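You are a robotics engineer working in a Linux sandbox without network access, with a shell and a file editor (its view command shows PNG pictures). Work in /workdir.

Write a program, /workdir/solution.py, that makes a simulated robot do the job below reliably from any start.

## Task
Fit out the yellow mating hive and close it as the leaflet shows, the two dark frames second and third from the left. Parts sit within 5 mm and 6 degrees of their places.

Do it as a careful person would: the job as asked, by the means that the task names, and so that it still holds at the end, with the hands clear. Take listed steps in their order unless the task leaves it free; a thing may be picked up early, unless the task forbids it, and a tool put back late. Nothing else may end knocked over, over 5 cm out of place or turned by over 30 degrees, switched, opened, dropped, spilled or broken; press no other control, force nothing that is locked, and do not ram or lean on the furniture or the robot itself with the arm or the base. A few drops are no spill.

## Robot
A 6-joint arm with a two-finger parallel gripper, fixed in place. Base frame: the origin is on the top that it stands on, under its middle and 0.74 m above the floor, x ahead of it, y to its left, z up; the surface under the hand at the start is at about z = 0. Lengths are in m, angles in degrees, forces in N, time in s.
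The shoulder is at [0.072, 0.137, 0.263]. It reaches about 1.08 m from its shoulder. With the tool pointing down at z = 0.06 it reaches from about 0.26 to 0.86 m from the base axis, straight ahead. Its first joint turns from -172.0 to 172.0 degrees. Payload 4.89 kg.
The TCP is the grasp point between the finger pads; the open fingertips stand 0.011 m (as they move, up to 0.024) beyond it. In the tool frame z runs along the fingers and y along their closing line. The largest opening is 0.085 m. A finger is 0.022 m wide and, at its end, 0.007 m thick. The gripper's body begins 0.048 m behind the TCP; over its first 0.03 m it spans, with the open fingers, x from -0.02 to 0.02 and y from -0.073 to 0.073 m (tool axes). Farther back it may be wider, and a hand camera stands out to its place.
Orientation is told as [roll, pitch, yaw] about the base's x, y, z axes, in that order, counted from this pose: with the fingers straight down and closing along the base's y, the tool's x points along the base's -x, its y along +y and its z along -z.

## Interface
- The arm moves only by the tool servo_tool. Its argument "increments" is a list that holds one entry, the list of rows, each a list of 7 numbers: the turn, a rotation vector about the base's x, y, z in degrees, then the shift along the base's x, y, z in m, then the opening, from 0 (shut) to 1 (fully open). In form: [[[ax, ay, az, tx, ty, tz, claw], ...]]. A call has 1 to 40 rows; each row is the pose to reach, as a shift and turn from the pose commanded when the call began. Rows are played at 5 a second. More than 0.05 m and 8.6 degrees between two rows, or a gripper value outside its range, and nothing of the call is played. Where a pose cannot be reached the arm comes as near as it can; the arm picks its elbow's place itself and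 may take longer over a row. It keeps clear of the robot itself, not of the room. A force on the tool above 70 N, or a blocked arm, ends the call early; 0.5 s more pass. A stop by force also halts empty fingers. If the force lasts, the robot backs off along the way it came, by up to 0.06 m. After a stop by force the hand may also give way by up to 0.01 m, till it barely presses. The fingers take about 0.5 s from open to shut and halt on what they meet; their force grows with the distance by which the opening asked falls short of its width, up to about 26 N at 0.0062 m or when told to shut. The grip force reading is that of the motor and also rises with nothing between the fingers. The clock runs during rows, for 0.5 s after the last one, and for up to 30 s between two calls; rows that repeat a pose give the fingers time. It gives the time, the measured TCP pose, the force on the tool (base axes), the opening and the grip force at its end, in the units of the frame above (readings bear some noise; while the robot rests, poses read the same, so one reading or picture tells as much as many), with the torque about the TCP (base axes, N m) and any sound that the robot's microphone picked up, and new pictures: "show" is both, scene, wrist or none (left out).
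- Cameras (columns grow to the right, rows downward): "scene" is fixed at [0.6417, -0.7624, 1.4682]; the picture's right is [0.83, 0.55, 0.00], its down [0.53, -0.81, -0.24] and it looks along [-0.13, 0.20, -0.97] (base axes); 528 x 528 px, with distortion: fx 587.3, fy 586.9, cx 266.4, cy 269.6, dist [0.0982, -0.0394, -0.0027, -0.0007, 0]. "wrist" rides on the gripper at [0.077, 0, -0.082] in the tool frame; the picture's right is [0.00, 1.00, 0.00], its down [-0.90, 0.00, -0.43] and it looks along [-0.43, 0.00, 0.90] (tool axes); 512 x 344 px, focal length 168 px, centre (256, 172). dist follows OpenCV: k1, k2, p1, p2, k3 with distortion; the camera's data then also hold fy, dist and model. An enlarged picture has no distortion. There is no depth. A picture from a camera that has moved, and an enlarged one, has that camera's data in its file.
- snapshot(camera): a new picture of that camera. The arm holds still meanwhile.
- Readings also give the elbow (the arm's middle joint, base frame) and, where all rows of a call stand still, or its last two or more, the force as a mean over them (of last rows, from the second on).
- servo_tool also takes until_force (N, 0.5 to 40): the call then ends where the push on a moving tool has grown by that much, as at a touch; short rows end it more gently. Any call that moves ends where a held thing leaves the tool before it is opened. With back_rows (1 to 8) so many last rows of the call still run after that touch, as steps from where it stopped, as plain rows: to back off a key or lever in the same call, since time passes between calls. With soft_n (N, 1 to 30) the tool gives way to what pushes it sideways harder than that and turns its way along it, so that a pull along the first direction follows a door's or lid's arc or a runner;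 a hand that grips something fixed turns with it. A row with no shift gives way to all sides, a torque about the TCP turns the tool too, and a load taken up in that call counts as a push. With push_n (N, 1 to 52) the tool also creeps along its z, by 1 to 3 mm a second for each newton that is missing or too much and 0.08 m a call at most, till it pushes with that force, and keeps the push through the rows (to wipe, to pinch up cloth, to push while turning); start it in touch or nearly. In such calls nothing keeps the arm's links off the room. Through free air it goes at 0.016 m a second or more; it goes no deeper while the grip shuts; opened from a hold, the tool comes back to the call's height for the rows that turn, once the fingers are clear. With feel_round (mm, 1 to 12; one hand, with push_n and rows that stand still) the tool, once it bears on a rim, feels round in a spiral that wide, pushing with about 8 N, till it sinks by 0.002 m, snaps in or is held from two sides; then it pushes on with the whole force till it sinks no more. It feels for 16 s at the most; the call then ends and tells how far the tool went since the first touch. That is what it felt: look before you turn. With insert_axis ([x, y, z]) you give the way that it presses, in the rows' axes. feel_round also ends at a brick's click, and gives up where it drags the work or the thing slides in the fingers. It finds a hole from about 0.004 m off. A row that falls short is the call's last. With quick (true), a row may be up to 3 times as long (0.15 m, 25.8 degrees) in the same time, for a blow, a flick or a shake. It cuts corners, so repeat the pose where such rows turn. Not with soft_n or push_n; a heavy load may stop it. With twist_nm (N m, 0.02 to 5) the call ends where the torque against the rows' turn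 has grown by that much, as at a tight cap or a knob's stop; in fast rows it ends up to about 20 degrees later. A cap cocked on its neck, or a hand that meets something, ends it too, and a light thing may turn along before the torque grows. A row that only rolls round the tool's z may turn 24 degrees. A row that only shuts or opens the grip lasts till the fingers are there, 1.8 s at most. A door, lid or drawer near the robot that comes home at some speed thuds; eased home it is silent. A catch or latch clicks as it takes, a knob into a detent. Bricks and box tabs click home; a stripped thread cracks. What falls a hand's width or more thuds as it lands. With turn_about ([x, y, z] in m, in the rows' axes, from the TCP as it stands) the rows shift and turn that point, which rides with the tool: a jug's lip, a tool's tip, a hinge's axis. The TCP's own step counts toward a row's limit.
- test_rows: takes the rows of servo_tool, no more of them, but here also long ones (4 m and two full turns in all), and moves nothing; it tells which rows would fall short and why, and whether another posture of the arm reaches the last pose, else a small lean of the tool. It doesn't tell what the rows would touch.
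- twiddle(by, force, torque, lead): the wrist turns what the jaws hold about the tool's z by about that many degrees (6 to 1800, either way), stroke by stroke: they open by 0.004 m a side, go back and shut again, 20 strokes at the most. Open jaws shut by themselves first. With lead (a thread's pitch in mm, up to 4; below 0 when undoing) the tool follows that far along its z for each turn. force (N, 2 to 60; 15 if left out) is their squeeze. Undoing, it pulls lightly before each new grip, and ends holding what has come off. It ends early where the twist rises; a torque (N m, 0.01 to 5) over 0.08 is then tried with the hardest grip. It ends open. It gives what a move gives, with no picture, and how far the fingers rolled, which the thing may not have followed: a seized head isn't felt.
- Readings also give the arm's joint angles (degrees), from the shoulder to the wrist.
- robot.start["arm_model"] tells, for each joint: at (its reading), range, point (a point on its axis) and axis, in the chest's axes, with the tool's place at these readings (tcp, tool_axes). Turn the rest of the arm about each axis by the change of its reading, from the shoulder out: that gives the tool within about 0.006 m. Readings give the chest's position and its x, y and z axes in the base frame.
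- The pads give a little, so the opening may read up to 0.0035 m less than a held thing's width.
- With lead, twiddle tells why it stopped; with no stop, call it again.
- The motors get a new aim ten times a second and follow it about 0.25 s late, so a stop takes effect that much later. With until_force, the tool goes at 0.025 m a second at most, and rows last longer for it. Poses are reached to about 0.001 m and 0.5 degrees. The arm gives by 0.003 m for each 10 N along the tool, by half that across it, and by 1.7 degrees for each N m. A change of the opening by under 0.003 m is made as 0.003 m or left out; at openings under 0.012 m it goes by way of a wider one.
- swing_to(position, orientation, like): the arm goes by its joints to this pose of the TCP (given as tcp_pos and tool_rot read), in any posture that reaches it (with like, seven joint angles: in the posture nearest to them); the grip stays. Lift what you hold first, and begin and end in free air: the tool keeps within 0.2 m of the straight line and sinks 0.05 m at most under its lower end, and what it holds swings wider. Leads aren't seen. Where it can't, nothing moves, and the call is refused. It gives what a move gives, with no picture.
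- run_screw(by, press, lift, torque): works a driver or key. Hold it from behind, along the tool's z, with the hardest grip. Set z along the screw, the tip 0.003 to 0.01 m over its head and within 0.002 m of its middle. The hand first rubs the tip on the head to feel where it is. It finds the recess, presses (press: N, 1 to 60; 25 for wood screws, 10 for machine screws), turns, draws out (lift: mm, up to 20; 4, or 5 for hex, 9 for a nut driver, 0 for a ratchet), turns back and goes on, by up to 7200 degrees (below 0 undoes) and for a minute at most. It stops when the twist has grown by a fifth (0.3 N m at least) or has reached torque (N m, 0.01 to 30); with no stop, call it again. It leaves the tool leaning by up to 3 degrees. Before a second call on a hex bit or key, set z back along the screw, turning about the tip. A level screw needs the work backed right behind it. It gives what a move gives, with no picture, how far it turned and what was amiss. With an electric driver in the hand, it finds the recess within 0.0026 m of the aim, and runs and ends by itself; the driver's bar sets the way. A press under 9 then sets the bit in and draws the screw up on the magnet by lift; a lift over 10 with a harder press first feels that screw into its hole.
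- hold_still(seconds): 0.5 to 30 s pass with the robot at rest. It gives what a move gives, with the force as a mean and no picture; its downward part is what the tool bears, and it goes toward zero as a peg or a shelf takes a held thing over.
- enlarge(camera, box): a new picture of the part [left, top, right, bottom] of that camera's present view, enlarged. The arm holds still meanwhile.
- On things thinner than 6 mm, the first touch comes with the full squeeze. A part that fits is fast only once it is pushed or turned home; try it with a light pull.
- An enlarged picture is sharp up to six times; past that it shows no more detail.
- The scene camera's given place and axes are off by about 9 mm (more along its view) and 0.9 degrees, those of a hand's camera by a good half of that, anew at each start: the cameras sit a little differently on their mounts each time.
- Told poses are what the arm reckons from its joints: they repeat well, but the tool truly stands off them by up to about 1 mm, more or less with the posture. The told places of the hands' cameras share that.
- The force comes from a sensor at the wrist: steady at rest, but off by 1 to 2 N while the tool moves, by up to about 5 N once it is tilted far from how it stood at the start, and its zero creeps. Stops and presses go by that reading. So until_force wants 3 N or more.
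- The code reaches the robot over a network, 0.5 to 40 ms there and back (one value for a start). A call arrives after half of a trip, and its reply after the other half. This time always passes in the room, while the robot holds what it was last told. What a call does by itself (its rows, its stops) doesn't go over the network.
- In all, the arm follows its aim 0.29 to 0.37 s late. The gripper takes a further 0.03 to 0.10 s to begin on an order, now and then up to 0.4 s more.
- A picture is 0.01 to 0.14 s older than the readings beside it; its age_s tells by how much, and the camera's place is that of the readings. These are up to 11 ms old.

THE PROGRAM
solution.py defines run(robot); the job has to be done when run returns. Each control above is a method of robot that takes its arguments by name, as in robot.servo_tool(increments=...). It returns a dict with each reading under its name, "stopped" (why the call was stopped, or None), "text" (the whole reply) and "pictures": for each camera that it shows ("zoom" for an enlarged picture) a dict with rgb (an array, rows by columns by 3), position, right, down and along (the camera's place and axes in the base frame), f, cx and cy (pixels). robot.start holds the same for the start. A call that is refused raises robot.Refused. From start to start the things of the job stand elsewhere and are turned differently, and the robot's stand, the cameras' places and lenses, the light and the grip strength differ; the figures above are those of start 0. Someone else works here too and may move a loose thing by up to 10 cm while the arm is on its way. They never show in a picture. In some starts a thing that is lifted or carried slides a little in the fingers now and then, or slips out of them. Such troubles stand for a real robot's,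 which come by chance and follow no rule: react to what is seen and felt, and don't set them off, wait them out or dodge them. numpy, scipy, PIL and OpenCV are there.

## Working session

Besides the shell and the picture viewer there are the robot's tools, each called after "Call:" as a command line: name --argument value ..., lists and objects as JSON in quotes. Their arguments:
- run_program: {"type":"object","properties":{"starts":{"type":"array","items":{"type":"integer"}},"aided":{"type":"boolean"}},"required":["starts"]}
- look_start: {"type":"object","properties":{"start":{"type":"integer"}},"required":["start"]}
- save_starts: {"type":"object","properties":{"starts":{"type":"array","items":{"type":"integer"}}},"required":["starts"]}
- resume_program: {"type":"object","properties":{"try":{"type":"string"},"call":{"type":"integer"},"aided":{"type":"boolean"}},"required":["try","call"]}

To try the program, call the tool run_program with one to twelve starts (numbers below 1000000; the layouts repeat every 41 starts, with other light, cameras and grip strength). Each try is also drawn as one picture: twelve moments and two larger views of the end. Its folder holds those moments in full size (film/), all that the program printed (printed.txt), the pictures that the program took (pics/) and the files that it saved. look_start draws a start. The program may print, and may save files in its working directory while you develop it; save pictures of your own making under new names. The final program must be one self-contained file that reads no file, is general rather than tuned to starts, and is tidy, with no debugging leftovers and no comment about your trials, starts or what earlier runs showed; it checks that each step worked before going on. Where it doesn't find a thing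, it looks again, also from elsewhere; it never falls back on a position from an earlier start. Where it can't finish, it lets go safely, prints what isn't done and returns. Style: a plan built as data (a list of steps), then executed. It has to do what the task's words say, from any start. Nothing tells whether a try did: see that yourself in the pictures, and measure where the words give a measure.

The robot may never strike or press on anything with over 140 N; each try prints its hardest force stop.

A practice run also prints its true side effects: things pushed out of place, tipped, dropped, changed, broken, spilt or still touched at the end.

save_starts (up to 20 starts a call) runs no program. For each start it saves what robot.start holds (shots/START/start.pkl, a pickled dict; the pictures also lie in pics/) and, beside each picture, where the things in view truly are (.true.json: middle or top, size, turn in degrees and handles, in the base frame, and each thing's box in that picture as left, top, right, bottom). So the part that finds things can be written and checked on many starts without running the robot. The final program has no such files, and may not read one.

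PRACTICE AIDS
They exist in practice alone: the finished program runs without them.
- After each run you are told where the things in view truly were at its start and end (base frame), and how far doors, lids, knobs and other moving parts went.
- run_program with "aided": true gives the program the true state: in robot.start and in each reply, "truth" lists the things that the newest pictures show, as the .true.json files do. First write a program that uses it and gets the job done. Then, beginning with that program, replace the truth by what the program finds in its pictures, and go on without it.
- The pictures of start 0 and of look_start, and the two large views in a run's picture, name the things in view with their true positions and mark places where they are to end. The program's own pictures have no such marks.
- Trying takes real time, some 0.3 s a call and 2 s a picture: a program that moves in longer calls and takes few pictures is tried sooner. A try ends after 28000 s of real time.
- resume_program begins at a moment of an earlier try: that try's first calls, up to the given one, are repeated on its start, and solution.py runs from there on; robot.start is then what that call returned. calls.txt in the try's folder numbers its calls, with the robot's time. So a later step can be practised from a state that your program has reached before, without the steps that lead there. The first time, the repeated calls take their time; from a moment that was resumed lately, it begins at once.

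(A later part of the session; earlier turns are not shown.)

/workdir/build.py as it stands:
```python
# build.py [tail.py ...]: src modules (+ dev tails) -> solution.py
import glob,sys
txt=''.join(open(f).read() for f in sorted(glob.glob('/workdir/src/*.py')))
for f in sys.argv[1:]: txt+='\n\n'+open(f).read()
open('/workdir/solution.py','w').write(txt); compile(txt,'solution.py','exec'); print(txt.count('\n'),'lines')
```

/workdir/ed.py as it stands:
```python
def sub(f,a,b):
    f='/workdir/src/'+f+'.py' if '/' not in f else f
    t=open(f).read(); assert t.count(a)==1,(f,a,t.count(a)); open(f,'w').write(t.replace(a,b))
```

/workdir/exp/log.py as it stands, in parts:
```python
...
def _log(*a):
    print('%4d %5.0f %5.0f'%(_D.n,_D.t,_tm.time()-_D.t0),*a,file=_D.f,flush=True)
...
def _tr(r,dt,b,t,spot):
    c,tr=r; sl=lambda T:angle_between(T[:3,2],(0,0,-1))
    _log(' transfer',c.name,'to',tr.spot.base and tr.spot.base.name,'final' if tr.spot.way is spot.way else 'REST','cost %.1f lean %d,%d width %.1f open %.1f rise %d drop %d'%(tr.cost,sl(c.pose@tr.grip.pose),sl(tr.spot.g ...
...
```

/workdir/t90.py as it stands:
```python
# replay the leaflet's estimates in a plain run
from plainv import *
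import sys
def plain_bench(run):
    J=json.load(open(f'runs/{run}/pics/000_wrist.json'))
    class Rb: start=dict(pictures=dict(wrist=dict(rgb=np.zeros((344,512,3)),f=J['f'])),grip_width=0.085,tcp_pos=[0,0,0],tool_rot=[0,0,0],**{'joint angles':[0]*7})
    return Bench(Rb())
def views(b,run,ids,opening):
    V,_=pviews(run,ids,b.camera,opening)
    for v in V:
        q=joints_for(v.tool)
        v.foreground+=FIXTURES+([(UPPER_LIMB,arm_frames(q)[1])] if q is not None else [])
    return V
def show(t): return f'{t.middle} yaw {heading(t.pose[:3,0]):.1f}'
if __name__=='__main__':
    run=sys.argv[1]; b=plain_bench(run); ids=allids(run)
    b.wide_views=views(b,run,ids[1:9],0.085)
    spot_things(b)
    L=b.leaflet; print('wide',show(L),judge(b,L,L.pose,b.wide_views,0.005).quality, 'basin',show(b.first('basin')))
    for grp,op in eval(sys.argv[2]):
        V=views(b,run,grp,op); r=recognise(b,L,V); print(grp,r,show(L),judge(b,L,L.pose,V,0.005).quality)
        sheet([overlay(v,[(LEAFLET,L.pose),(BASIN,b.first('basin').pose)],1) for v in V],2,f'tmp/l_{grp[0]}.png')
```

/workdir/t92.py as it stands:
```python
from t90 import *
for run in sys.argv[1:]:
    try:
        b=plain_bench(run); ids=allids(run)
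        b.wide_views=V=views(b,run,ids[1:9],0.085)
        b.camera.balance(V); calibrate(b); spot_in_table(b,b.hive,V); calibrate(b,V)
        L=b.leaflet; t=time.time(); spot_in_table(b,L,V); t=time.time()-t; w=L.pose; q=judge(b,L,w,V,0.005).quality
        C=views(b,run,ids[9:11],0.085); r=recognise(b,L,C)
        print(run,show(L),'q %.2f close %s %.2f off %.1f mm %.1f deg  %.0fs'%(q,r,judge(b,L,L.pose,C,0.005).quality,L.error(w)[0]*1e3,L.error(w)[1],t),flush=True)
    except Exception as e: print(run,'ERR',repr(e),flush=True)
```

```bash
cd /workdir && python - <<'E'
from ed import sub
sub('/workdir/exp/log.py','''    c,tr=r; sl=''','''    if r[1] is None: return _log(' transfer none','%.0fs'%dt)
    c,tr=r; sl=''')
E
python build.py exp/log.py exp/topple.py; pgrep -f t92.py; cat tmp/lf1.txt tmp/lf2.txt | awk '{print $1, $(NF-4), $(NF-2), $(NF-9), $(NF-6)}' | tr '\n' ';'; echo; grep -v "servo\|pic " runs/071_start25/log.txt | tail -32 | cut -c1-170
```

```text
2265 lines
070_start22963 0.5 0.1 1.14 1.19;070_start20749 3.0 0.1 1.06 0.89;070_start18523 0.4 0.1 1.17 1.22;069_start16301 1.3 0.1 0.96 1.15;069_start14083 0.4 0.2 1.07 0.88;069_start11867 1.1 0.2 1.13 0.93;056_start9641 1.2 0.1 0.99 1.07;056_start7429 0.6 0.0 1.17 1.21;056_start5203 0.4 0.1 1.28 1.31;055_start40 0.4 0.0 1.27 1.33;055_start3060 0.9 0.1 1.01 1.04;055_start1 3.7 0.3 1.18 0.96;045_start37 0.1 0.0 1.15 1.27;045_start34 4.4 0.2 1.17 0.97;044_start32 0.3 0.0 1.19 1.19;044_start30 0.4 0.3 0.99 1.13;044_start28 0.8 0.1 1.16 1.17;043_start190 0.3 0.1 1.37 1.44;043_start182 1.5 0.1 1.08 1.13;043_start166 0.6 0.1 1.29 1.45;070_start21851 1.0 0.2 1.24 1.32;070_start19637 1.0 0.1 1.27 1.38;070_start17417 1.0 0.1 1.10 0.82;069_start15199 0.5 0.0 1.19 1.16;069_start12979 1.2 0.1 1.29 1.13;069_start10753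 1.4 0.1 1.24 1.35;056_start8537 0.8 0.1 1.18 1.20;056_start6317 1.0 0.1 1.02 1.12;056_start4113 4.9 0.2 0.86 0.83;055_start39 0.9 0.1 1.25 1.32;055_start2049 0.2 0.1 1.29 1.41;045_start38 0.7 0.3 1.12 1.10;045_start35 1.5 0.1 1.10 1.21;045_start33 1.2 0.1 1.08 0.87;044_start31 0.8 0.1 1.09 1.05;044_start29 0.8 0.1 1.36 1.37;044_start27 1.4 0.3 1.04 1.22;043_start187 0.8 0.1 1.15 1.24;043_start172 0.7 0.1 1.28 1.39;043_start164 3.9 0.1 1.36 1.07;
  49   130   366  recognise candy block [16, 17, 18] True q [1.18 1.19] [717 249 52] err[0.6 1.0 -0.8] dyaw -1.9 tilt 0.0/0.0 0s
  49   130   366  recognise queen cage [16, 17, 18] True q [1.14 1.14] [762 274 36] err[0.8 1.2 -1.3] dyaw 0.0 tilt 0.0/0.0 0s
  49   130   367  recognise entrance slide [16, 17, 18] True q [1.28 1.12 1.12 1.09] [859 207 24] err[1.0 0.2 -0.4] dyaw 0.1 tilt 32.2/32.0 1s
  49   130   367  recognise cork [16, 17, 18] True q [1.12 1.12] [922 383 10] err[1.0 1.2 -1.2] dyaw 0.0 tilt 0.0/0.0 0s
  56   144   388  recognise roof [19, 20, 21] True q [1.18] [458 -321 37] err[0.2 -0.4 -2.1] dyaw -0.3 tilt 0.1/0.0 0s
  56   144   388  recognise excluder [19, 20, 21] True q [1.04 1.08 0.74 0.72] [314 -219 56] err[0.6 0.8 -1.2] dyaw -0.7 tilt 0.0/0.0 1s
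  56   144   394  recognise pale frame [19, 20, 21] True q [1.16 1.19 1.16 1.16] [253 -287 59] err[0.0 -0.8 -1.2] dyaw 0.1 tilt 0.0/0.0 2s
  56   144   396  recognise pale frame [19, 20, 21] True q [1.16 1.19 1.17 1.16] [344 -186 59] err[1.3 0.1 -1.1] dyaw -0.5 tilt 0.0/0.0 2s
  56   144   399  recognise pale frame [19, 20, 21] True q [1.19 1.19 1.19 1.17] [405 -120 59] err[0.8 0.1 -0.9] dyaw -0.9 tilt 0.3/0.0 3s
  56   144   401  recognise dark frame [19, 20, 21] True q [1.32 1.31 1.31 1.31] [283 -253 59] err[0.3 0.0 -1.4] dyaw -0.2 tilt 0.0/0.0 2s
  56   144   403  recognise dark frame [19, 20, 21] True q [1.32 1.32 1.31 1.30] [374 -153 58] err[0.3 -0.2 -1.7] dyaw -0.4 tilt 0.0/0.0 2s
  56   144   404 STEP 4 hang the excluder beside the feeder
  56   144   404  > locate excluder
  60   164   428  recognise excluder [22, 23] True q [1.35] [314 -219 56] err[0.9 0.6 -1.3] dyaw -0.2 tilt 0.1/0.0 0s
  60   164   429  STAGE 53 1 [595 245 7]
  60   164   429  > take excluder
  62   168   436  recognise excluder [24] True q [1.51] [314 -219 56] err[0.7 0.7 -1.2] dyaw -0.3 tilt 0.1/0.0 0s
  65   180   458  > set_down 
  65   180   458  > line_up 
  68   190   479  load excluder [25] q [0.70 0.55] moved [-0.1 -0.0 -0.4] [0.1 -0.0 -0.0] err[0.7 0.8 -0.9] dyaw 0.5 tilt 15.7/16.0
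  70   197   492  > let_go 
  72   202   501  > locate excluder
  76   208   511  recognise excluder [26, 27] True q [1.30 1.07 0.95 0.49] [599 249 4] err[0.9 0.2 -0.5] dyaw 4.3 tilt 87.0/87.0 1s
  76   208   518 STEP 7 put down what is still held
  76   208   518  > recover 
  76   208   518 STEP 8 put the leaflet back
  76   208   518  > locate leaflet
  81   224   543  recognise leaflet [28, 29] True q [1.24] [336 288 132] err[0.7 0.1 -0.6] dyaw -0.5 tilt 0.2/0.0 0s
  81   224   543  > carry_leaflet 
  89   248   590  > locate leaflet
  94   256   601  recognise leaflet [30, 31] True q [1.25] [337 288 133] err[1.2 0.1 0.2] dyaw -0.1 tilt 0.1/0.0 0s
  94   256   601 STEP 9 take the hand clear
```

Call:
run_program --starts '[3,12,14,25]' --aided true

```text
start 3: the program ran to its end; ended at 1137 s after 374 calls; force stops 0; side effects: none; picture: runs/072_start3/film.png
truly, at the start (base frame, m): mating hive body middle [0.514, -0.021, 0.059], turned 48.0 degrees; pale wax frame middle [0.227, -0.327, 0.06], turned 45.0 degrees; dark comb frame middle [0.353, -0.199, 0.06], turned 45.0 degrees; dark comb frame middle [0.259, -0.295, 0.06], turned 45.0 degrees; pale wax frame middle [0.322, -0.231, 0.06], turned 45.0 degrees; pale wax frame middle [0.385, -0.167, 0.06], turned 45.0 degrees; bee candy block middle [0.665, 0.219, 0.053], turned -159.0 degrees; bee candy block middle [0.79, 0.132, 0.053], turned -122.0 degrees; entrance slide middle [0.714, 0.275, 0.013], turned 87.0 degrees; hive feeder middle [0.712, 0.077, 0.056], turned 155.0 degrees; queen excluder middle [0.29, -0.263, 0.057], turned 45.0 degrees; crown board middle [0.879, 0.076, 0.019], turned 45.0 degrees; queen cage middle [0.799, 0.234, 0.037], turned -180.0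 degrees; feed hole cork middle [0.747, 0.396, 0.011], turned 171.0 degrees; hive roof middle [0.426, -0.388, 0.039], turned -144.0 degrees; mating hive leaflet middle [0.299, 0.295, 0.133], turned 44.0 degrees
truly, at the end (base frame, m): mating hive body middle [0.514, -0.021, 0.059], turned 48.0 degrees; pale wax frame middle [0.281, 0.028, 0.007], turned 13.0 degrees; dark comb frame middle [0.455, -0.055, 0.068], turned 48.0 degrees; dark comb frame middle [0.259, -0.295, 0.06], turned 45.0 degrees; pale wax frame middle [0.322, -0.231, 0.06], turned 45.0 degrees; pale wax frame middle [0.385, -0.167, 0.06], turned 45.0 degrees; bee candy block middle [0.665, 0.219, 0.053], turned -159.0 degrees; bee candy block middle [0.79, 0.132, 0.053], turned -122.0 degrees; entrance slide middle [0.714, 0.275, 0.013], turned 87.0 degrees; hive feeder middle [0.68, -0.079, 0.048], turned 90.0 degrees; queen excluder middle [0.538, 0.033, 0.065], turned 48.0 degrees; crown board middle [0.879, 0.076, 0.019], turned 45.0 degrees; queen cage middle [0.799, 0.234, 0.037], turned -180.0 degrees; feed hole cork middle [0.747, 0.396, 0.011], turned 171.0 degrees; hive roof middle [0.426, -0.388, 0.039], turned -144.0 degrees
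excluder True ok
Trying again: the arm was stopped on its way (stopped in row 9: the held thing left the tool; the commanded pose is now the measured one).
dark frame True ok
Trying again: no way was found to take the pale frame.
Trying again: no way was found to take the pale frame.
Trying again: no way was found to take the pale frame.
pale frame True FAILED no way was found to take the pale frame
ALL DONE
calls 374 pics 130 robot s 1137 real s 1989

start 12: the program ran to its end; ended at 966 s after 315 calls; force stops 0; side effects: none; picture: runs/072_start12/film.png
truly, at the start (base frame, m): mating hive body middle [0.605, -0.009, 0.059], turned -58.0 degrees; pale wax frame middle [0.257, -0.281, 0.06], turned 45.0 degrees; dark comb frame middle [0.384, -0.153, 0.06], turned 45.0 degrees; dark comb frame middle [0.289, -0.249, 0.06], turned 45.0 degrees; pale wax frame middle [0.352, -0.185, 0.06], turned 45.0 degrees; pale wax frame middle [0.416, -0.121, 0.06], turned 45.0 degrees; bee candy block middle [0.756, 0.116, 0.053], turned 163.0 degrees; bee candy block middle [0.787, 0.246, 0.053], turned -19.0 degrees; entrance slide middle [0.827, 0.168, 0.014], turned 30.0 degrees; hive feeder middle [0.688, 0.177, 0.056], turned 40.0 degrees; queen excluder middle [0.32, -0.217, 0.057], turned 45.0 degrees; crown board middle [0.89, 0.109, 0.019], turned 40.0 degrees; queen cage middle [0.836, 0.268, 0.037], turned -99.0 degrees; feed hole cork middle [0.846, 0.341, 0.019], turned -4.0 degrees; hive roof middle [0.443, -0.377, 0.038], turned 51.0 degrees; mating hive leaflet middle [0.346, 0.309, 0.133], turned 40.0 degrees
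truly, at the end (base frame, m): mating hive body middle [0.605, -0.009, 0.059], turned -58.0 degrees; pale wax frame middle [0.257, -0.281, 0.06], turned 45.0 degrees; dark comb frame middle [0.384, -0.153, 0.06], turned 45.0 degrees; dark comb frame middle [0.586, 0.057, 0.068], turned -58.0 degrees; pale wax frame middle [0.57, 0.083, 0.068], turned 122.0 degrees; pale wax frame middle [0.416, -0.121, 0.06], turned 45.0 degrees; bee candy block middle [0.756, 0.116, 0.053], turned 163.0 degrees; bee candy block middle [0.787, 0.246, 0.053], turned -19.0 degrees; entrance slide middle [0.827, 0.168, 0.014], turned 30.0 degrees; hive feeder middle [0.688, 0.177, 0.056], turned 40.0 degrees; queen excluder middle [0.651, -0.046, 0.065], turned 122.0 degrees; crown board middle [0.89, 0.109, 0.019], turned 40.0 degrees; queen cage middle [0.836, 0.268, 0.037], turned -99.0 degrees; feed hole cork middle [0.846, 0.341, 0.019], turned -4.0 degrees; hive roof middle [0.443, -0.377, 0.038], turned 51.0 degrees
excluder True ok
dark frame True ok
Trying again: the pale frame is not where it was.
pale frame True ok
ALL DONE
calls 315 pics 100 robot s 966 real s 1767

start 14: the program ran to its end; ended at 1268 s after 389 calls; force stops 0; side effects: none; picture: runs/072_start14/film.png
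truly, at the start (base frame, m): mating hive body middle [0.565, 0.021, 0.059], turned -119.0 degrees; pale wax frame middle [0.265, -0.287, 0.06], turned 44.0 degrees; dark comb frame middle [0.396, -0.163, 0.06], turned 44.0 degrees; dark comb frame middle [0.298, -0.256, 0.06], turned 44.0 degrees; pale wax frame middle [0.363, -0.194, 0.06], turned 44.0 degrees; pale wax frame middle [0.428, -0.132, 0.06], turned 44.0 degrees; bee candy block middle [0.731, 0.238, 0.053], turned 45.0 degrees; bee candy block middle [0.827, 0.151, 0.053], turned -136.0 degrees; entrance slide middle [0.818, 0.32, 0.014], turned 140.0 degrees; hive feeder middle [0.707, 0.163, 0.056], turned 45.0 degrees; queen excluder middle [0.33, -0.225, 0.057], turned 44.0 degrees; crown board middle [0.914, 0.111, 0.019], turned 45.0 degrees; queen cage middle [0.798, 0.238, 0.037], turned -23.0 degrees; feed hole cork middle [0.61, 0.282, 0.011], turned -1.0 degrees; hive roof middle [0.458, -0.361, 0.039], turned 44.0 degrees; mating hive leaflet middle [0.325, 0.274, 0.133], turned 36.0 degrees
truly, at the end (base frame, m): mating hive body middle [0.566, 0.021, 0.059], turned -119.0 degrees; pale wax frame middle [0.264, -0.289, 0.06], turned 44.0 degrees; dark comb frame middle [0.319, -0.236, 0.065], turned 44.0 degrees; dark comb frame middle [0.613, 0.071, 0.068], turned -119.0 degrees; pale wax frame middle [0.627, 0.098, 0.068], turned 62.0 degrees; pale wax frame middle [0.362, -0.196, 0.06], turned 44.0 degrees; bee candy block middle [0.731, 0.238, 0.053], turned 45.0 degrees; bee candy block middle [0.827, 0.151, 0.053], turned -136.0 degrees; entrance slide middle [0.818, 0.32, 0.014], turned 140.0 degrees; hive feeder middle [0.707, 0.163, 0.056], turned 45.0 degrees; queen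 excluder middle [0.555, -0.036, 0.065], turned -119.0 degrees; crown board middle [0.914, 0.111, 0.019], turned 45.0 degrees; queen cage middle [0.798, 0.238, 0.037], turned -23.0 degrees; feed hole cork middle [0.61, 0.282, 0.011], turned -1.0 degrees; hive roof middle [0.457, -0.363, 0.039], turned 44.0 degrees; feeder board middle [0.845, 0.18, 0.027], turned 45.0 degrees
Trying again: the excluder is not where it was.
Trying again: the fingers missed the excluder.
excluder True ok
dark frame True ok
Stopped: dev time cap. Not done: hang a pale frame first from the left.
Stopped: dev time cap. Not done: put down what is still held; put the leaflet back; take the hand clear.
calls 391 pics 123 robot s 1268 real s 2404

start 25: the program ran to its end; ended at 1421 s after 479 calls; force stops 0; side effects: none; picture: runs/072_start25/film.png
truly, at the start (base frame, m): mating hive body middle [0.564, 0.024, 0.059], turned -74.0 degrees; pale wax frame middle [0.253, -0.286, 0.06], turned 48.0 degrees; dark comb frame middle [0.374, -0.153, 0.06], turned 48.0 degrees; dark comb frame middle [0.283, -0.253, 0.06], turned 48.0 degrees; pale wax frame middle [0.343, -0.186, 0.06], turned 48.0 degrees; pale wax frame middle [0.404, -0.12, 0.06], turned 48.0 degrees; bee candy block middle [0.716, 0.248, 0.053], turned 113.0 degrees; bee candy block middle [0.824, 0.146, 0.053], turned -47.0 degrees; entrance slide middle [0.858, 0.207, 0.024], turned -131.0 degrees; hive feeder middle [0.729, 0.145, 0.056], turned -127.0 degrees; queen excluder middle [0.313, -0.22, 0.057], turned 48.0 degrees; crown board middle [0.914, 0.111, 0.019], turned 45.0 degrees; queen cage middle [0.761, 0.273, 0.037], turned 83.0 degrees; feed hole cork middle [0.921, 0.382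, 0.011], turned 137.0 degrees; hive roof middle [0.458, -0.321, 0.039], turned 48.0 degrees; mating hive leaflet middle [0.335, 0.287, 0.133], turned 52.0 degrees
truly, at the end (base frame, m): mating hive body middle [0.561, -0.041, 0.059], turned -74.0 degrees; pale wax frame middle [0.253, -0.286, 0.06], turned 48.0 degrees; dark comb frame middle [0.36, -0.172, 0.066], turned 44.0 degrees; dark comb frame middle [0.283, -0.253, 0.06], turned 48.0 degrees; pale wax frame middle [0.344, -0.186, 0.06], turned 48.0 degrees; pale wax frame middle [0.319, -0.213, 0.113], turned -132.0 degrees; bee candy block middle [0.716, 0.248, 0.053], turned 113.0 degrees; bee candy block middle [0.824, 0.146, 0.053], turned -47.0 degrees; entrance slide middle [0.858, 0.207, 0.024], turned -131.0 degrees; hive feeder middle [0.729, 0.145, 0.056], turned -127.0 degrees; queen excluder middle [0.333, -0.195, 0.063], turned -132.0 degrees; crown board middle [0.914, 0.111, 0.019], turned 45.0 degrees; queen cage middle [0.761, 0.273, 0.037], turned 83.0 degrees; feed hole cork middle [0.921, 0.382, 0.011], turned 137.0 degrees; hive roof middle [0.458, -0.321, 0.039], turned 48.0 degrees; mating hive leaflet middle [0.336, 0.287, 0.133], turned 28.0 degrees
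Trying again: the dark frame did not come up.
excluder True FAILED the excluder does not stay in its place
Trying again: the arm was stopped on its way (stopped in row 7: the held thing left the tool; the commanded pose is now the measured one).
Stopped: dev time cap. Not done: hang a dark frame second from the left; hang a pale frame first from the left.
Stopped: dev time cap. Not done: put the leaflet back; take the hand clear.
calls 481 pics 146 robot s 1422 real s 2408
```

```bash
cd /workdir; for s in 3 12 14 25; do echo "=== $s"; sed -n '/STEP 4/,$p' runs/072_start$s/log.txt | grep -E "STAGE|transfer|drag|push_n|TROUBLE|RESULT|MOVED|recognise (excluder|pale|dark)" | awk '{ if ($4=="recognise") {last=$0} else { if (last!="" && $4=="transfer") print last; last=""; print } }' | cut -c1-5,17-175; done
```

```text
=== 3
  73   STAGE 268 1 [672 -42 7]
  88   recognise excluder [32, 33] True q [0.60 1.23 1.22 0.82] [674 -53 4] err[-0.4 -0.6 0.2] dyaw -1.1 tilt 86.8/87.0 16s
  88   transfer feeder to None REST cost 0.0 lean 0,0 width 10.0 open 34.0 rise 30 drop 0 grip [-0.0 0.0 98.8] 5s
 107   recognise excluder [38, 39] True q [1.34 0.95 0.70 0.53] [674 -53 4] err[-0.3 -1.0 -0.1] dyaw -4.7 tilt 86.9/87.0 1s
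 107   transfer excluder to None REST cost 8.7 lean 15,55 width 12.0 open 36.0 rise 110 drop 0 grip [-24.2 -58.1 88.0] 3s
 128   recognise excluder [44, 45] True q [1.48 1.49] [306 -249 63] err[-0.8 -0.3 0.1] dyaw 0.5 tilt 0.0/0.0 0s
 128   transfer excluder to hive final cost 3.9 lean 0,0 width 12.0 open 36.0 rise 110 drop 0 grip [-0.0 0.0 112.8] 1s
 142   RESULT excluder True ok calls 69 340s
 147   STAGE 392 1 [578 165 17]
 163   recognise dark frame [54, 55] True q [0.65 1.22 0.88 0.80] [591 170 13] err[-1.3 -0.1 0.1] dyaw 6.9 tilt 95.1/94.0 15s
 163   transfer feeder to None REST cost 0.3 lean 11,11 width 10.0 open 34.0 rise 30 drop 0 grip [-0.6 0.0 98.7] 7s
 182   recognise dark frame [60, 61] True q [0.99 0.68 0.53 0.40] [591 170 13] err[-0.8 -0.1 0.1] dyaw 2.9 tilt 95.0/94.0 1s
 182   transfer feeder to None REST cost 0.4 lean 11,11 width 10.0 open 34.0 rise 30 drop 0 grip [0.6 0.0 98.7] 7s
 192   TROUBLE the arm was stopped on its way (stopped in row 9: the held thing left the tool; the commanded pose is now the measured one)
 209   recognise dark frame [71, 72] True q [1.09 0.71 0.69 0.53] [591 170 13] err[-0.6 -0.3 -0.2] dyaw 2.7 tilt 94.6/94.0 1s
 209   transfer feeder to None REST cost 4.5 lean 30,59 width 10.0 open 24.0 rise 30 drop 0 grip [-12.8 0.0 89.4] 6s
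 241   recognise dark frame [83, 84] True q [1.09 0.77 0.77 0.48] [591 170 13] err[-1.2 0.1 0.2] dyaw 1.2 tilt 94.1/94.0 1s
 241   transfer dark frame to None REST cost 7.5 lean 16,66 width 12.0 open 26.0 rise 110 drop 6 grip [-22.3 -66.8 82.0] 8s
 274   recognise dark frame [95, 96] True q [1.38 1.23] [301 -257 65] err[0.2 -0.6 -1.5] dyaw 0.2 tilt 0.0/0.0 0s
 274   transfer dark frame to hive final cost 3.0 lean 0,0 width 16.0 open 24.0 rise 110 drop 0 grip [-0.0 0.0 104.7] 1s
 288   RESULT dark frame True ok calls 141 500s
 292   STAGE 87 1 [310 -18 9]
 307   recognise pale frame [105, 106] True q [1.25 0.67 0.63 0.37] [304 -18 8] err[0.4 -0.4 0.7] dyaw -7.6 tilt 88.7/88.0 1s
 307   transfer none 46s
 307   drag_way pale frame ('[302 -9 34]', '[-35 35]') 0s
 310     servo 14 [-35 35 0] {'push_n': 5} z 34.8 F [0.4 -1.9 2.4] w 0.0 g 34 
 311   dragged to [269 17 8]
 315   recognise pale frame [107, 108] True q [1.26 0.68 0.63 0.33] [280 6 7] err[0.4 0.1 0.2] dyaw 6.7 tilt 88.6/88.0 1s
 315   transfer none 30s
 315   drag_way pale frame ('[288 17 33]', '[0 25]') 0s
 318     servo 8 [0 25 0] {'push_n': 5} z 34.4 F [0.4 -1.0 3.9] w 0.0 g 34 
 319   dragged to [280 31 7]
 323   recognise pale frame [109, 110] True q [1.19 0.67 0.54 0.35] [281 28 7] err[-0.2 0.1 0.3] dyaw 7.3 tilt 88.6/88.0 1s
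 323   transfer none 35s
 323   drag_way pale frame None 0s
 323   TROUBLE no way was found to take the pale frame
 334   recognise pale frame [114, 115] True q [1.32 0.77 0.73 0.35] [280 28 7] err[-0.7 -0.1 0.1] dyaw 2.9 tilt 88.4/88.0 1s
 334   transfer none 38s
 334   drag_way pale frame None 0s
 334   TROUBLE no way was found to take the pale frame
 344   recognise pale frame [119, 120] True q [1.19 0.62 0.59 0.35] [281 28 7] err[-0.4 0.2 0.3] dyaw -1.8 tilt 88.6/88.0 1s
 344   transfer none 29s
 344   drag_way pale frame None 0s
 344   TROUBLE no way was found to take the pale frame
 356   recognise pale frame [124, 125] True q [1.28 0.72 0.70 0.27] [280 28 7] err[-0.9 0.0 0.2] dyaw 5.0 tilt 88.4/88.0 1s
 356   transfer none 29s
 356   drag_way pale frame None 0s
 356   TROUBLE no way was found to take the pale frame
 356   RESULT pale frame True FAILED no way was found to take the pale frame calls 64 563s
 370   MOVED leaflet [38 -46 0] yaw 40.0 44.0 tilt 0 since 360
=== 12
  60   STAGE 194 1 [477 -42 20]
  81   recognise excluder [28, 29] True q [1.05 0.67 0.53 0.52] [467 -51 5] err[1.5 -1.0 0.9] dyaw 3.7 tilt 86.8/87.0 1s
  81   transfer none 8s
  81   drag_way excluder ('[460 -38 31]', '[-50 87]') 0s
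  84     servo 27 [-50 87 0] {'push_n': 5} z 29.5 F [0.9 -1.1 2.7] w 0.0 g 22 
  85   dragged to [417 36 5]
  89   recognise excluder [30, 31] True q [1.24 0.91 0.66 0.48] [418 35 3] err[1.7 -0.3 -0.6] dyaw 8.5 tilt 86.9/87.0 1s
  89   transfer excluder to None REST cost 5.8 lean 14,55 width 12.0 open 26.0 rise 110 drop 0 grip [-24.2 -58.1 88.0] 5s
 110   recognise excluder [36, 37] True q [1.28 1.33] [299 -238 62] err[0.8 -0.5 -1.0] dyaw 0.3 tilt 0.0/0.0 0s
 110   transfer pale frame to None REST cost 1.0 lean 12,11 width 16.0 open 30.0 rise 110 drop 0 grip [-0.0 2.9 101.4] 8s
 131   recognise excluder [42, 43] True q [1.69 1.32] [298 -238 64] err[0.9 -0.1 0.6] dyaw -0.1 tilt 0.6/0.0 0s
 131   transfer pale frame to None REST cost 4.0 lean 0,0 width 16.0 open 21.0 rise 110 drop 0 grip [-0.0 0.0 101.7] 8s
 151   recognise excluder [48, 49] True q [1.46 1.49] [298 -238 64] err[1.1 -0.2 0.9] dyaw 0.0 tilt 0.0/0.0 0s
 151   transfer excluder to hive final cost 7.2 lean 0,0 width 12.0 open 26.0 rise 110 drop 0 grip [-0.0 0.0 112.8] 5s
 165   RESULT excluder True ok calls 105 525s
 169   STAGE 1630 1 [469 -14 23]
 187   recognise dark frame [58, 59] True q [0.86 0.53 0.39 0.32] [470 -15 14] err[1.9 -0.2 -0.9] dyaw -1.5 tilt 78.5/78.0 1s
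 187   transfer dark frame to None REST cost 5.9 lean 11,54 width 12.0 open 20.0 rise 110 drop 0 grip [-22.8 -63.0 82.0] 4s
 210   recognise dark frame [64, 65] True q [1.01 1.05] [308 -234 67] err[0.2 -0.7 1.5] dyaw -0.1 tilt 0.0/0.0 0s
 210   transfer dark frame to hive final cost 0.4 lean 11,12 width 16.0 open 40.0 rise 110 drop 0 grip [-0.0 2.9 101.4] 0s
 224   RESULT dark frame True ok calls 55 194s
 228   STAGE 60 1 [595 -177 9]
 244   recognise pale frame [74, 75] True q [1.28 0.78 0.52 0.27] [591 -177 9] err[0.6 0.5 1.9] dyaw -16.2 tilt 88.9/88.0 1s
 244   transfer none 73s
 244   drag_way pale frame ('[601 -187 36]', '[71 -71]') 0s
 247     servo 26 [71 -71 0] {'push_n': 5} z 33.0 F [-1.1 1.5 4.3] w 0.0 g 22 
 248   dragged to [661 -247 9]
 252   recognise pale frame [76, 77] True q [0.94 0.76 0.50 0.34] [653 -238 11] err[3.2 -3.3 3.7] dyaw -78.5 tilt 88.3/88.0 1s
 252   transfer pale frame to None REST cost 4.7 lean 8,54 width 12.0 open 26.0 rise 110 drop 4 grip [-19.8 -63.0 82.0] 77s
 254   TROUBLE the pale frame is not where it was
 266   recognise pale frame [82, 83] True q [1.14 0.56 0.48 0.33] [651 -236 7] err[1.5 -1.3 -0.2] dyaw 11.4 tilt 88.8/88.0 1s
 266   transfer pale frame to None REST cost 4.5 lean 1,53 width 12.0 open 26.0 rise 110 drop 2 grip [-22.8 63.0 82.0] 64s
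 301   recognise pale frame [94, 95] True q [1.10 0.90] [324 -218 62] err[11.7 9.4 -2.7] dyaw 0.1 tilt 1.5/20.0 1s
 301   transfer pale frame to hive final cost 5.9 lean 1,0 width 16.0 open 40.0 rise 110 drop 4 grip [-0.0 0.0 104.7] 8s
 314   RESULT pale frame True ok calls 86 597s
=== 14
  59   STAGE 59 1 [669 -91 7]
  74   recognise excluder [26, 27] True q [0.49 0.70 0.66 0.59] [681 -97 6] err[-0.4 -1.1 2.3] dyaw 17.0 tilt 74.7/87.0 16s
  74   transfer excluder to None REST cost 5.3 lean 29,69 width 12.0 open 36.0 rise 110 drop 2 grip [-19.7 70.9 88.0] 4s
  76   TROUBLE the excluder is not where it was
  87   recognise excluder [32, 33] True q [0.92 0.79 0.71 0.66] [681 -97 4] err[-0.0 -0.9 -0.3] dyaw 5.1 tilt 84.4/87.0 1s
  87   transfer excluder to None REST cost 6.6 lean 29,69 width 12.0 open 36.0 rise 110 drop 0 grip [-22.3 72.4 88.0] 4s
  91   TROUBLE the fingers missed the excluder
 102   recognise excluder [38, 39] True q [1.17 0.72 0.65 0.58] [680 -96 4] err[-0.6 -1.5 0.1] dyaw -1.8 tilt 85.9/87.0 1s
 102   transfer excluder to None REST cost 9.3 lean 30,69 width 12.0 open 20.0 rise 110 drop 0 grip [-22.3 72.4 88.0] 3s
 136   recognise excluder [50, 51] True q [1.40] [321 -233 62] err[-0.8 -0.3 -0.8] dyaw 0.3 tilt 0.1/0.0 0s
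 136   transfer excluder to hive final cost 2.3 lean 0,0 width 12.0 open 20.0 rise 110 drop 0 grip [-0.0 0.0 107.8] 0s
 150   RESULT excluder True ok calls 91 427s
 155   STAGE 246 1 [582 -198 17]
 171   recognise dark frame [60, 61] True q [0.50 1.09 1.08 0.91] [580 -187 12] err[-0.9 -0.5 -0.2] dyaw -1.2 tilt 88.4/89.0 16s
 171   transfer none 4s
 171   drag_way dark frame ('[595 -187 41]', '[100 0]') 0s
 174     servo 26 [100 0 0] {'push_n': 5} z 35.9 F [-2.1 -0.6 6.6] w 0.0 g 23 
 175   dragged to [680 -187 12]
 183   recognise dark frame [64, 65] True q [1.24 0.87 0.86 0.62] [651 -187 7] err[-1.2 -0.4 -0.3] dyaw -3.8 tilt 88.0/88.0 1s
 183   transfer dark frame to None REST cost 5.3 lean 2,53 width 12.0 open 26.0 rise 110 drop 4 grip [-19.8 -63.0 82.0] 1s
 206   recognise dark frame [70, 71] True q [1.15 1.15] [321 -238 64] err[0.3 -1.0 -1.7] dyaw 0.2 tilt 0.0/0.0 0s
 206   transfer dark frame to hive final cost 1.3 lean 11,12 width 16.0 open 40.0 rise 110 drop 0 grip [0.0 -2.9 101.4] 0s
 222   RESULT dark frame True ok calls 67 282s
 227   STAGE 111 1 [590 -191 17]
 243   recognise pale frame [80, 81] True q [0.96 0.56 0.34 0.22] [591 -184 12] err[-0.1 -0.2 -0.4] dyaw 5.0 tilt 86.9/86.0 1s
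 243   transfer pale frame to None REST cost 0.4 lean 12,11 width 16.0 open 30.0 rise 110 drop 0 grip [-0.0 2.9 101.4] 74s
 264   recognise pale frame [86, 87] True q [0.97 0.51 0.50 0.24] [591 -185 11] err[-0.4 -0.6 -1.0] dyaw 1.3 tilt 86.7/87.0 1s
 264   transfer dark frame to None REST cost 0.4 lean 12,11 width 16.0 open 30.0 rise 110 drop 0 grip [0.0 -2.9 101.4] 80s
 285   recognise pale frame [92, 93] True q [0.86 0.44 0.44 0.19] [591 -185 11] err[-0.4 -0.6 -1.1] dyaw 3.7 tilt 86.9/87.0 1s
 285   transfer dark frame to None REST cost 1.0 lean 0,0 width 16.0 open 40.0 rise 110 drop 0 grip [-0.0 0.0 101.7] 59s
 306   recognise pale frame [98, 99] True q [0.84 0.44 0.43 0.20] [591 -185 11] err[-0.4 -0.5 -0.8] dyaw 1.7 tilt 86.8/87.0 1s
 306   transfer dark frame to None REST cost 1.3 lean 11,11 width 16.0 open 30.0 rise 110 drop 0 grip [-0.0 2.9 101.4] 72s
 326   recognise pale frame [104, 105] True q [0.86 0.50 0.49 0.19] [591 -184 12] err[-0.4 -0.4 -0.4] dyaw 6.1 tilt 87.2/87.0 1s
 326   transfer dark frame to None REST cost 1.2 lean 21,32 width 16.0 open 40.0 rise 110 drop 0 grip [0.0 -5.1 100.7] 48s
 347   recognise pale frame [110, 111] True q [0.75 0.75 0.75 0.74] [590 -185 11] err[-0.6 -0.5 -1.0] dyaw 3.4 tilt 86.9/87.0 19s
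 347   transfer none 50s
 347   drag_way pale frame ('[605 -188 38]', '[97 -26]') 0s
 350     servo 26 [97 -26 0] {'push_n': 5} z 31.3 F [-1.8 0.7 5.4] w 0.0 g 19 
 351   dragged to [687 -210 11]
 353   MOVED pale frame [78 -24 -5] yaw 44.0 3.0 tilt 88 since 347
 355   recognise pale frame [112, 113] True q [0.10 0.85 0.85 0.84] [668 -208 7] err[-0.7 -0.4 0.3] dyaw -21.7 tilt 89.1/88.0 21s
 355   transfer pale frame to None REST cost 4.8 lean 0,54 width 12.0 open 26.0 rise 110 drop 4 grip [-19.8 -63.0 82.0] 44s
 376   recognise pale frame [118, 119] True q [1.04 0.80] [389 -167 62] err[-0.3 -0.9 -0.7] dyaw -0.0 tilt 3.0/3.0 0s
 376   transfer pale frame to hive final cost 7.0 lean 9,11 width 16.0 open 24.0 rise 110 drop 4 grip [-0.0 3.9 106.3] 2s
=== 25
  59   STAGE 205 1 [419 141 7]
  74   MOVED hive [-3 -65 0] yaw -74.0 -74.0 tilt 0 since 68
  76   recognise excluder [26, 27] True q [0.67 0.97 0.86 0.76] [408 134 6] err[0.1 0.5 1.8] dyaw -0.8 tilt 83.0/87.0 15s
  76   transfer excluder to None REST cost 7.6 lean 30,59 width 12.0 open 26.0 rise 110 drop 2 grip [-22.3 53.6 88.0] 8s
  97   recognise excluder [32, 33] True q [1.51] [332 -196 62] err[0.3 0.5 -1.2] dyaw -0.0 tilt 0.2/0.0 0s
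  97   transfer dark frame to None REST cost 2.3 lean 12,26 width 16.0 open 30.0 rise 110 drop 2 grip [-0.0 2.9 101.4] 10s
 116   recognise excluder [38, 39] True q [1.14 1.36] [332 -196 61] err[0.3 0.9 -1.9] dyaw -0.1 tilt 0.0/0.0 0s
 116   transfer dark frame to None REST cost 4.0 lean 26,11 width 16.0 open 21.0 rise 110 drop 0 grip [-0.0 3.5 104.4] 9s
 136   recognise excluder [44, 45] True q [1.47 1.48] [332 -196 62] err[0.2 0.7 -1.4] dyaw -0.2 tilt 0.0/0.0 0s
 136   transfer dark frame to None REST cost 1.8 lean 0,0 width 16.0 open 30.0 rise 110 drop 0 grip [-0.0 0.0 101.7] 8s
 157   recognise excluder [50, 51] True q [1.50 1.44] [333 -195 61] err[0.4 -0.0 -1.9] dyaw 0.2 tilt 0.0/0.0 0s
 157   transfer dark frame to None REST cost 3.6 lean 11,11 width 16.0 open 21.0 rise 110 drop 0 grip [0.0 -2.9 101.4] 9s
 177   recognise excluder [56, 57] True q [1.51 1.51] [334 -195 61] err[0.5 0.1 -1.8] dyaw 0.2 tilt 0.0/0.0 0s
 177   transfer dark frame to None REST cost 2.2 lean 21,21 width 16.0 open 30.0 rise 110 drop 0 grip [0.0 -5.1 100.7] 10s
 198   recognise excluder [62, 63] True q [1.43 1.44] [334 -195 62] err[0.7 0.1 -1.0] dyaw -0.2 tilt 0.0/0.0 0s
 198   transfer dark frame to None REST cost 4.0 lean 0,0 width 16.0 open 21.0 rise 110 drop 0 grip [-0.0 0.0 101.7] 9s
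 218   recognise excluder [68, 69] True q [1.52 1.52] [334 -194 61] err[0.9 0.7 -1.7] dyaw -0.2 tilt 0.0/0.0 0s
 218   transfer dark frame to None REST cost 2.5 lean 11,11 width 16.0 open 30.0 rise 110 drop 0 grip [0.0 -2.9 101.4] 9s
 239   recognise excluder [74, 75] True q [1.38] [334 -194 61] err[1.0 0.6 -1.5] dyaw -0.1 tilt 0.3/0.0 0s
 239   transfer dark frame to None REST cost 5.1 lean 31,31 width 16.0 open 21.0 rise 110 drop 0 grip [0.0 -7.3 99.6] 16s
 259   recognise excluder [80, 81] True q [1.60] [334 -195 62] err[0.8 0.2 -1.2] dyaw -0.2 tilt 0.2/0.0 0s
 259   transfer dark frame to None REST cost 3.3 lean 0,0 width 16.0 open 30.0 rise 110 drop 0 grip [-0.0 0.0 101.7] 9s
 280   recognise excluder [86, 87] True q [1.50 1.54] [334 -195 62] err[0.9 0.2 -1.5] dyaw -0.3 tilt 0.0/0.0 0s
 280   transfer dark frame to None REST cost 4.6 lean 21,21 width 16.0 open 21.0 rise 110 drop 0 grip [0.0 -5.1 100.7] 18s
 300   recognise excluder [92, 93] True q [1.50 1.58] [334 -195 61] err[1.0 0.1 -1.6] dyaw -0.4 tilt 0.0/0.0 0s
 300   transfer dark frame to None REST cost 4.3 lean 11,26 width 16.0 open 30.0 rise 110 drop 2 grip [-0.0 2.9 101.4] 13s
 320   recognise excluder [98, 99] True q [1.47 1.47] [334 -194 62] err[1.1 0.6 -1.5] dyaw -0.3 tilt 0.0/0.0 0s
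 320   transfer dark frame to None REST cost 4.0 lean 26,11 width 16.0 open 21.0 rise 110 drop 0 grip [-0.0 3.5 104.4] 15s
 342   recognise excluder [104, 105] True q [1.56] [334 -195 62] err[0.9 0.5 -1.4] dyaw -0.4 tilt 0.2/0.0 0s
 342   transfer dark frame to None REST cost 4.5 lean 31,31 width 16.0 open 30.0 rise 110 drop 0 grip [0.0 -7.3 99.6] 17s
 365   recognise excluder [111, 112] True q [1.44 1.46] [334 -195 62] err[1.1 0.4 -1.4] dyaw -0.3 tilt 0.0/0.0 0s
 365   transfer dark frame to None REST cost 5.5 lean 21,21 width 16.0 open 21.0 rise 110 drop 0 grip [0.0 -5.1 100.7] 9s
 385   recognise excluder [117, 118] True q [1.35 1.57] [334 -195 62] err[0.8 0.4 -0.7] dyaw -0.4 tilt 0.0/0.0 0s
 385   transfer dark frame to None REST cost 5.3 lean 11,26 width 16.0 open 30.0 rise 110 drop 2 grip [-0.0 2.9 101.4] 8s
 395   TROUBLE the dark frame did not come up
 395   RESULT excluder True FAILED the excluder does not stay in its place calls 336 1466s
 399   STAGE 205 1 [416 139 9]
 414   recognise dark frame [126, 127] True q [1.36 0.95 0.89 0.40] [423 143 7] err[0.8 0.1 -0.4] dyaw -3.1 tilt 88.6/88.0 1s
 414   transfer none 10s
 414   drag_way dark frame ('[412 141 35]', '[-71 -71]') 0s
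 418     servo 27 [-71 -71 0] {'push_n': 5} z 36.7 F [-2.3 0.5 0.8] w 0.0 g 17 
 419   dragged to [352 72 7]
 428   recognise dark frame [130, 131] True q [1.49 0.92 0.62 0.29] [419 139 6] err[0.7 0.3 -0.7] dyaw -0.0 tilt 88.5/88.0 1s
 428   transfer none 8s
 428   drag_way dark frame ('[408 129 37]', '[-53 -53]') 0s
 431     servo 20 [-53 -53 0] {'push_n': 5} z 36.4 F [0.9 0.9 4.0] w 0.0 g 17 
 432   dragged to [366 86 6]
 436   recognise dark frame [132, 133] True q [0.48 1.44 1.44 1.22] [372 91 6] err[1.0 0.2 -0.7] dyaw -4.5 tilt 88.5/88.0 16s
 436   transfer dark frame to None REST cost 8.6 lean 1,54 width 12.0 open 26.0 rise 110 drop 0 grip [-22.8 63.0 82.0] 9s
 461   recognise dark frame [138, 139] True q [1.31 1.47] [361 -172 65] err[1.0 0.5 -0.8] dyaw -0.4 tilt 0.0/0.0 0s
 461   transfer pale frame to None REST cost 1.2 lean 0,0 width 16.0 open 40.0 rise 110 drop 0 grip [-0.0 0.0 101.7] 14s
 472   TROUBLE the arm was stopped on its way (stopped in row 7: the held thing left the tool; the commanded pose is now the measured one)
```

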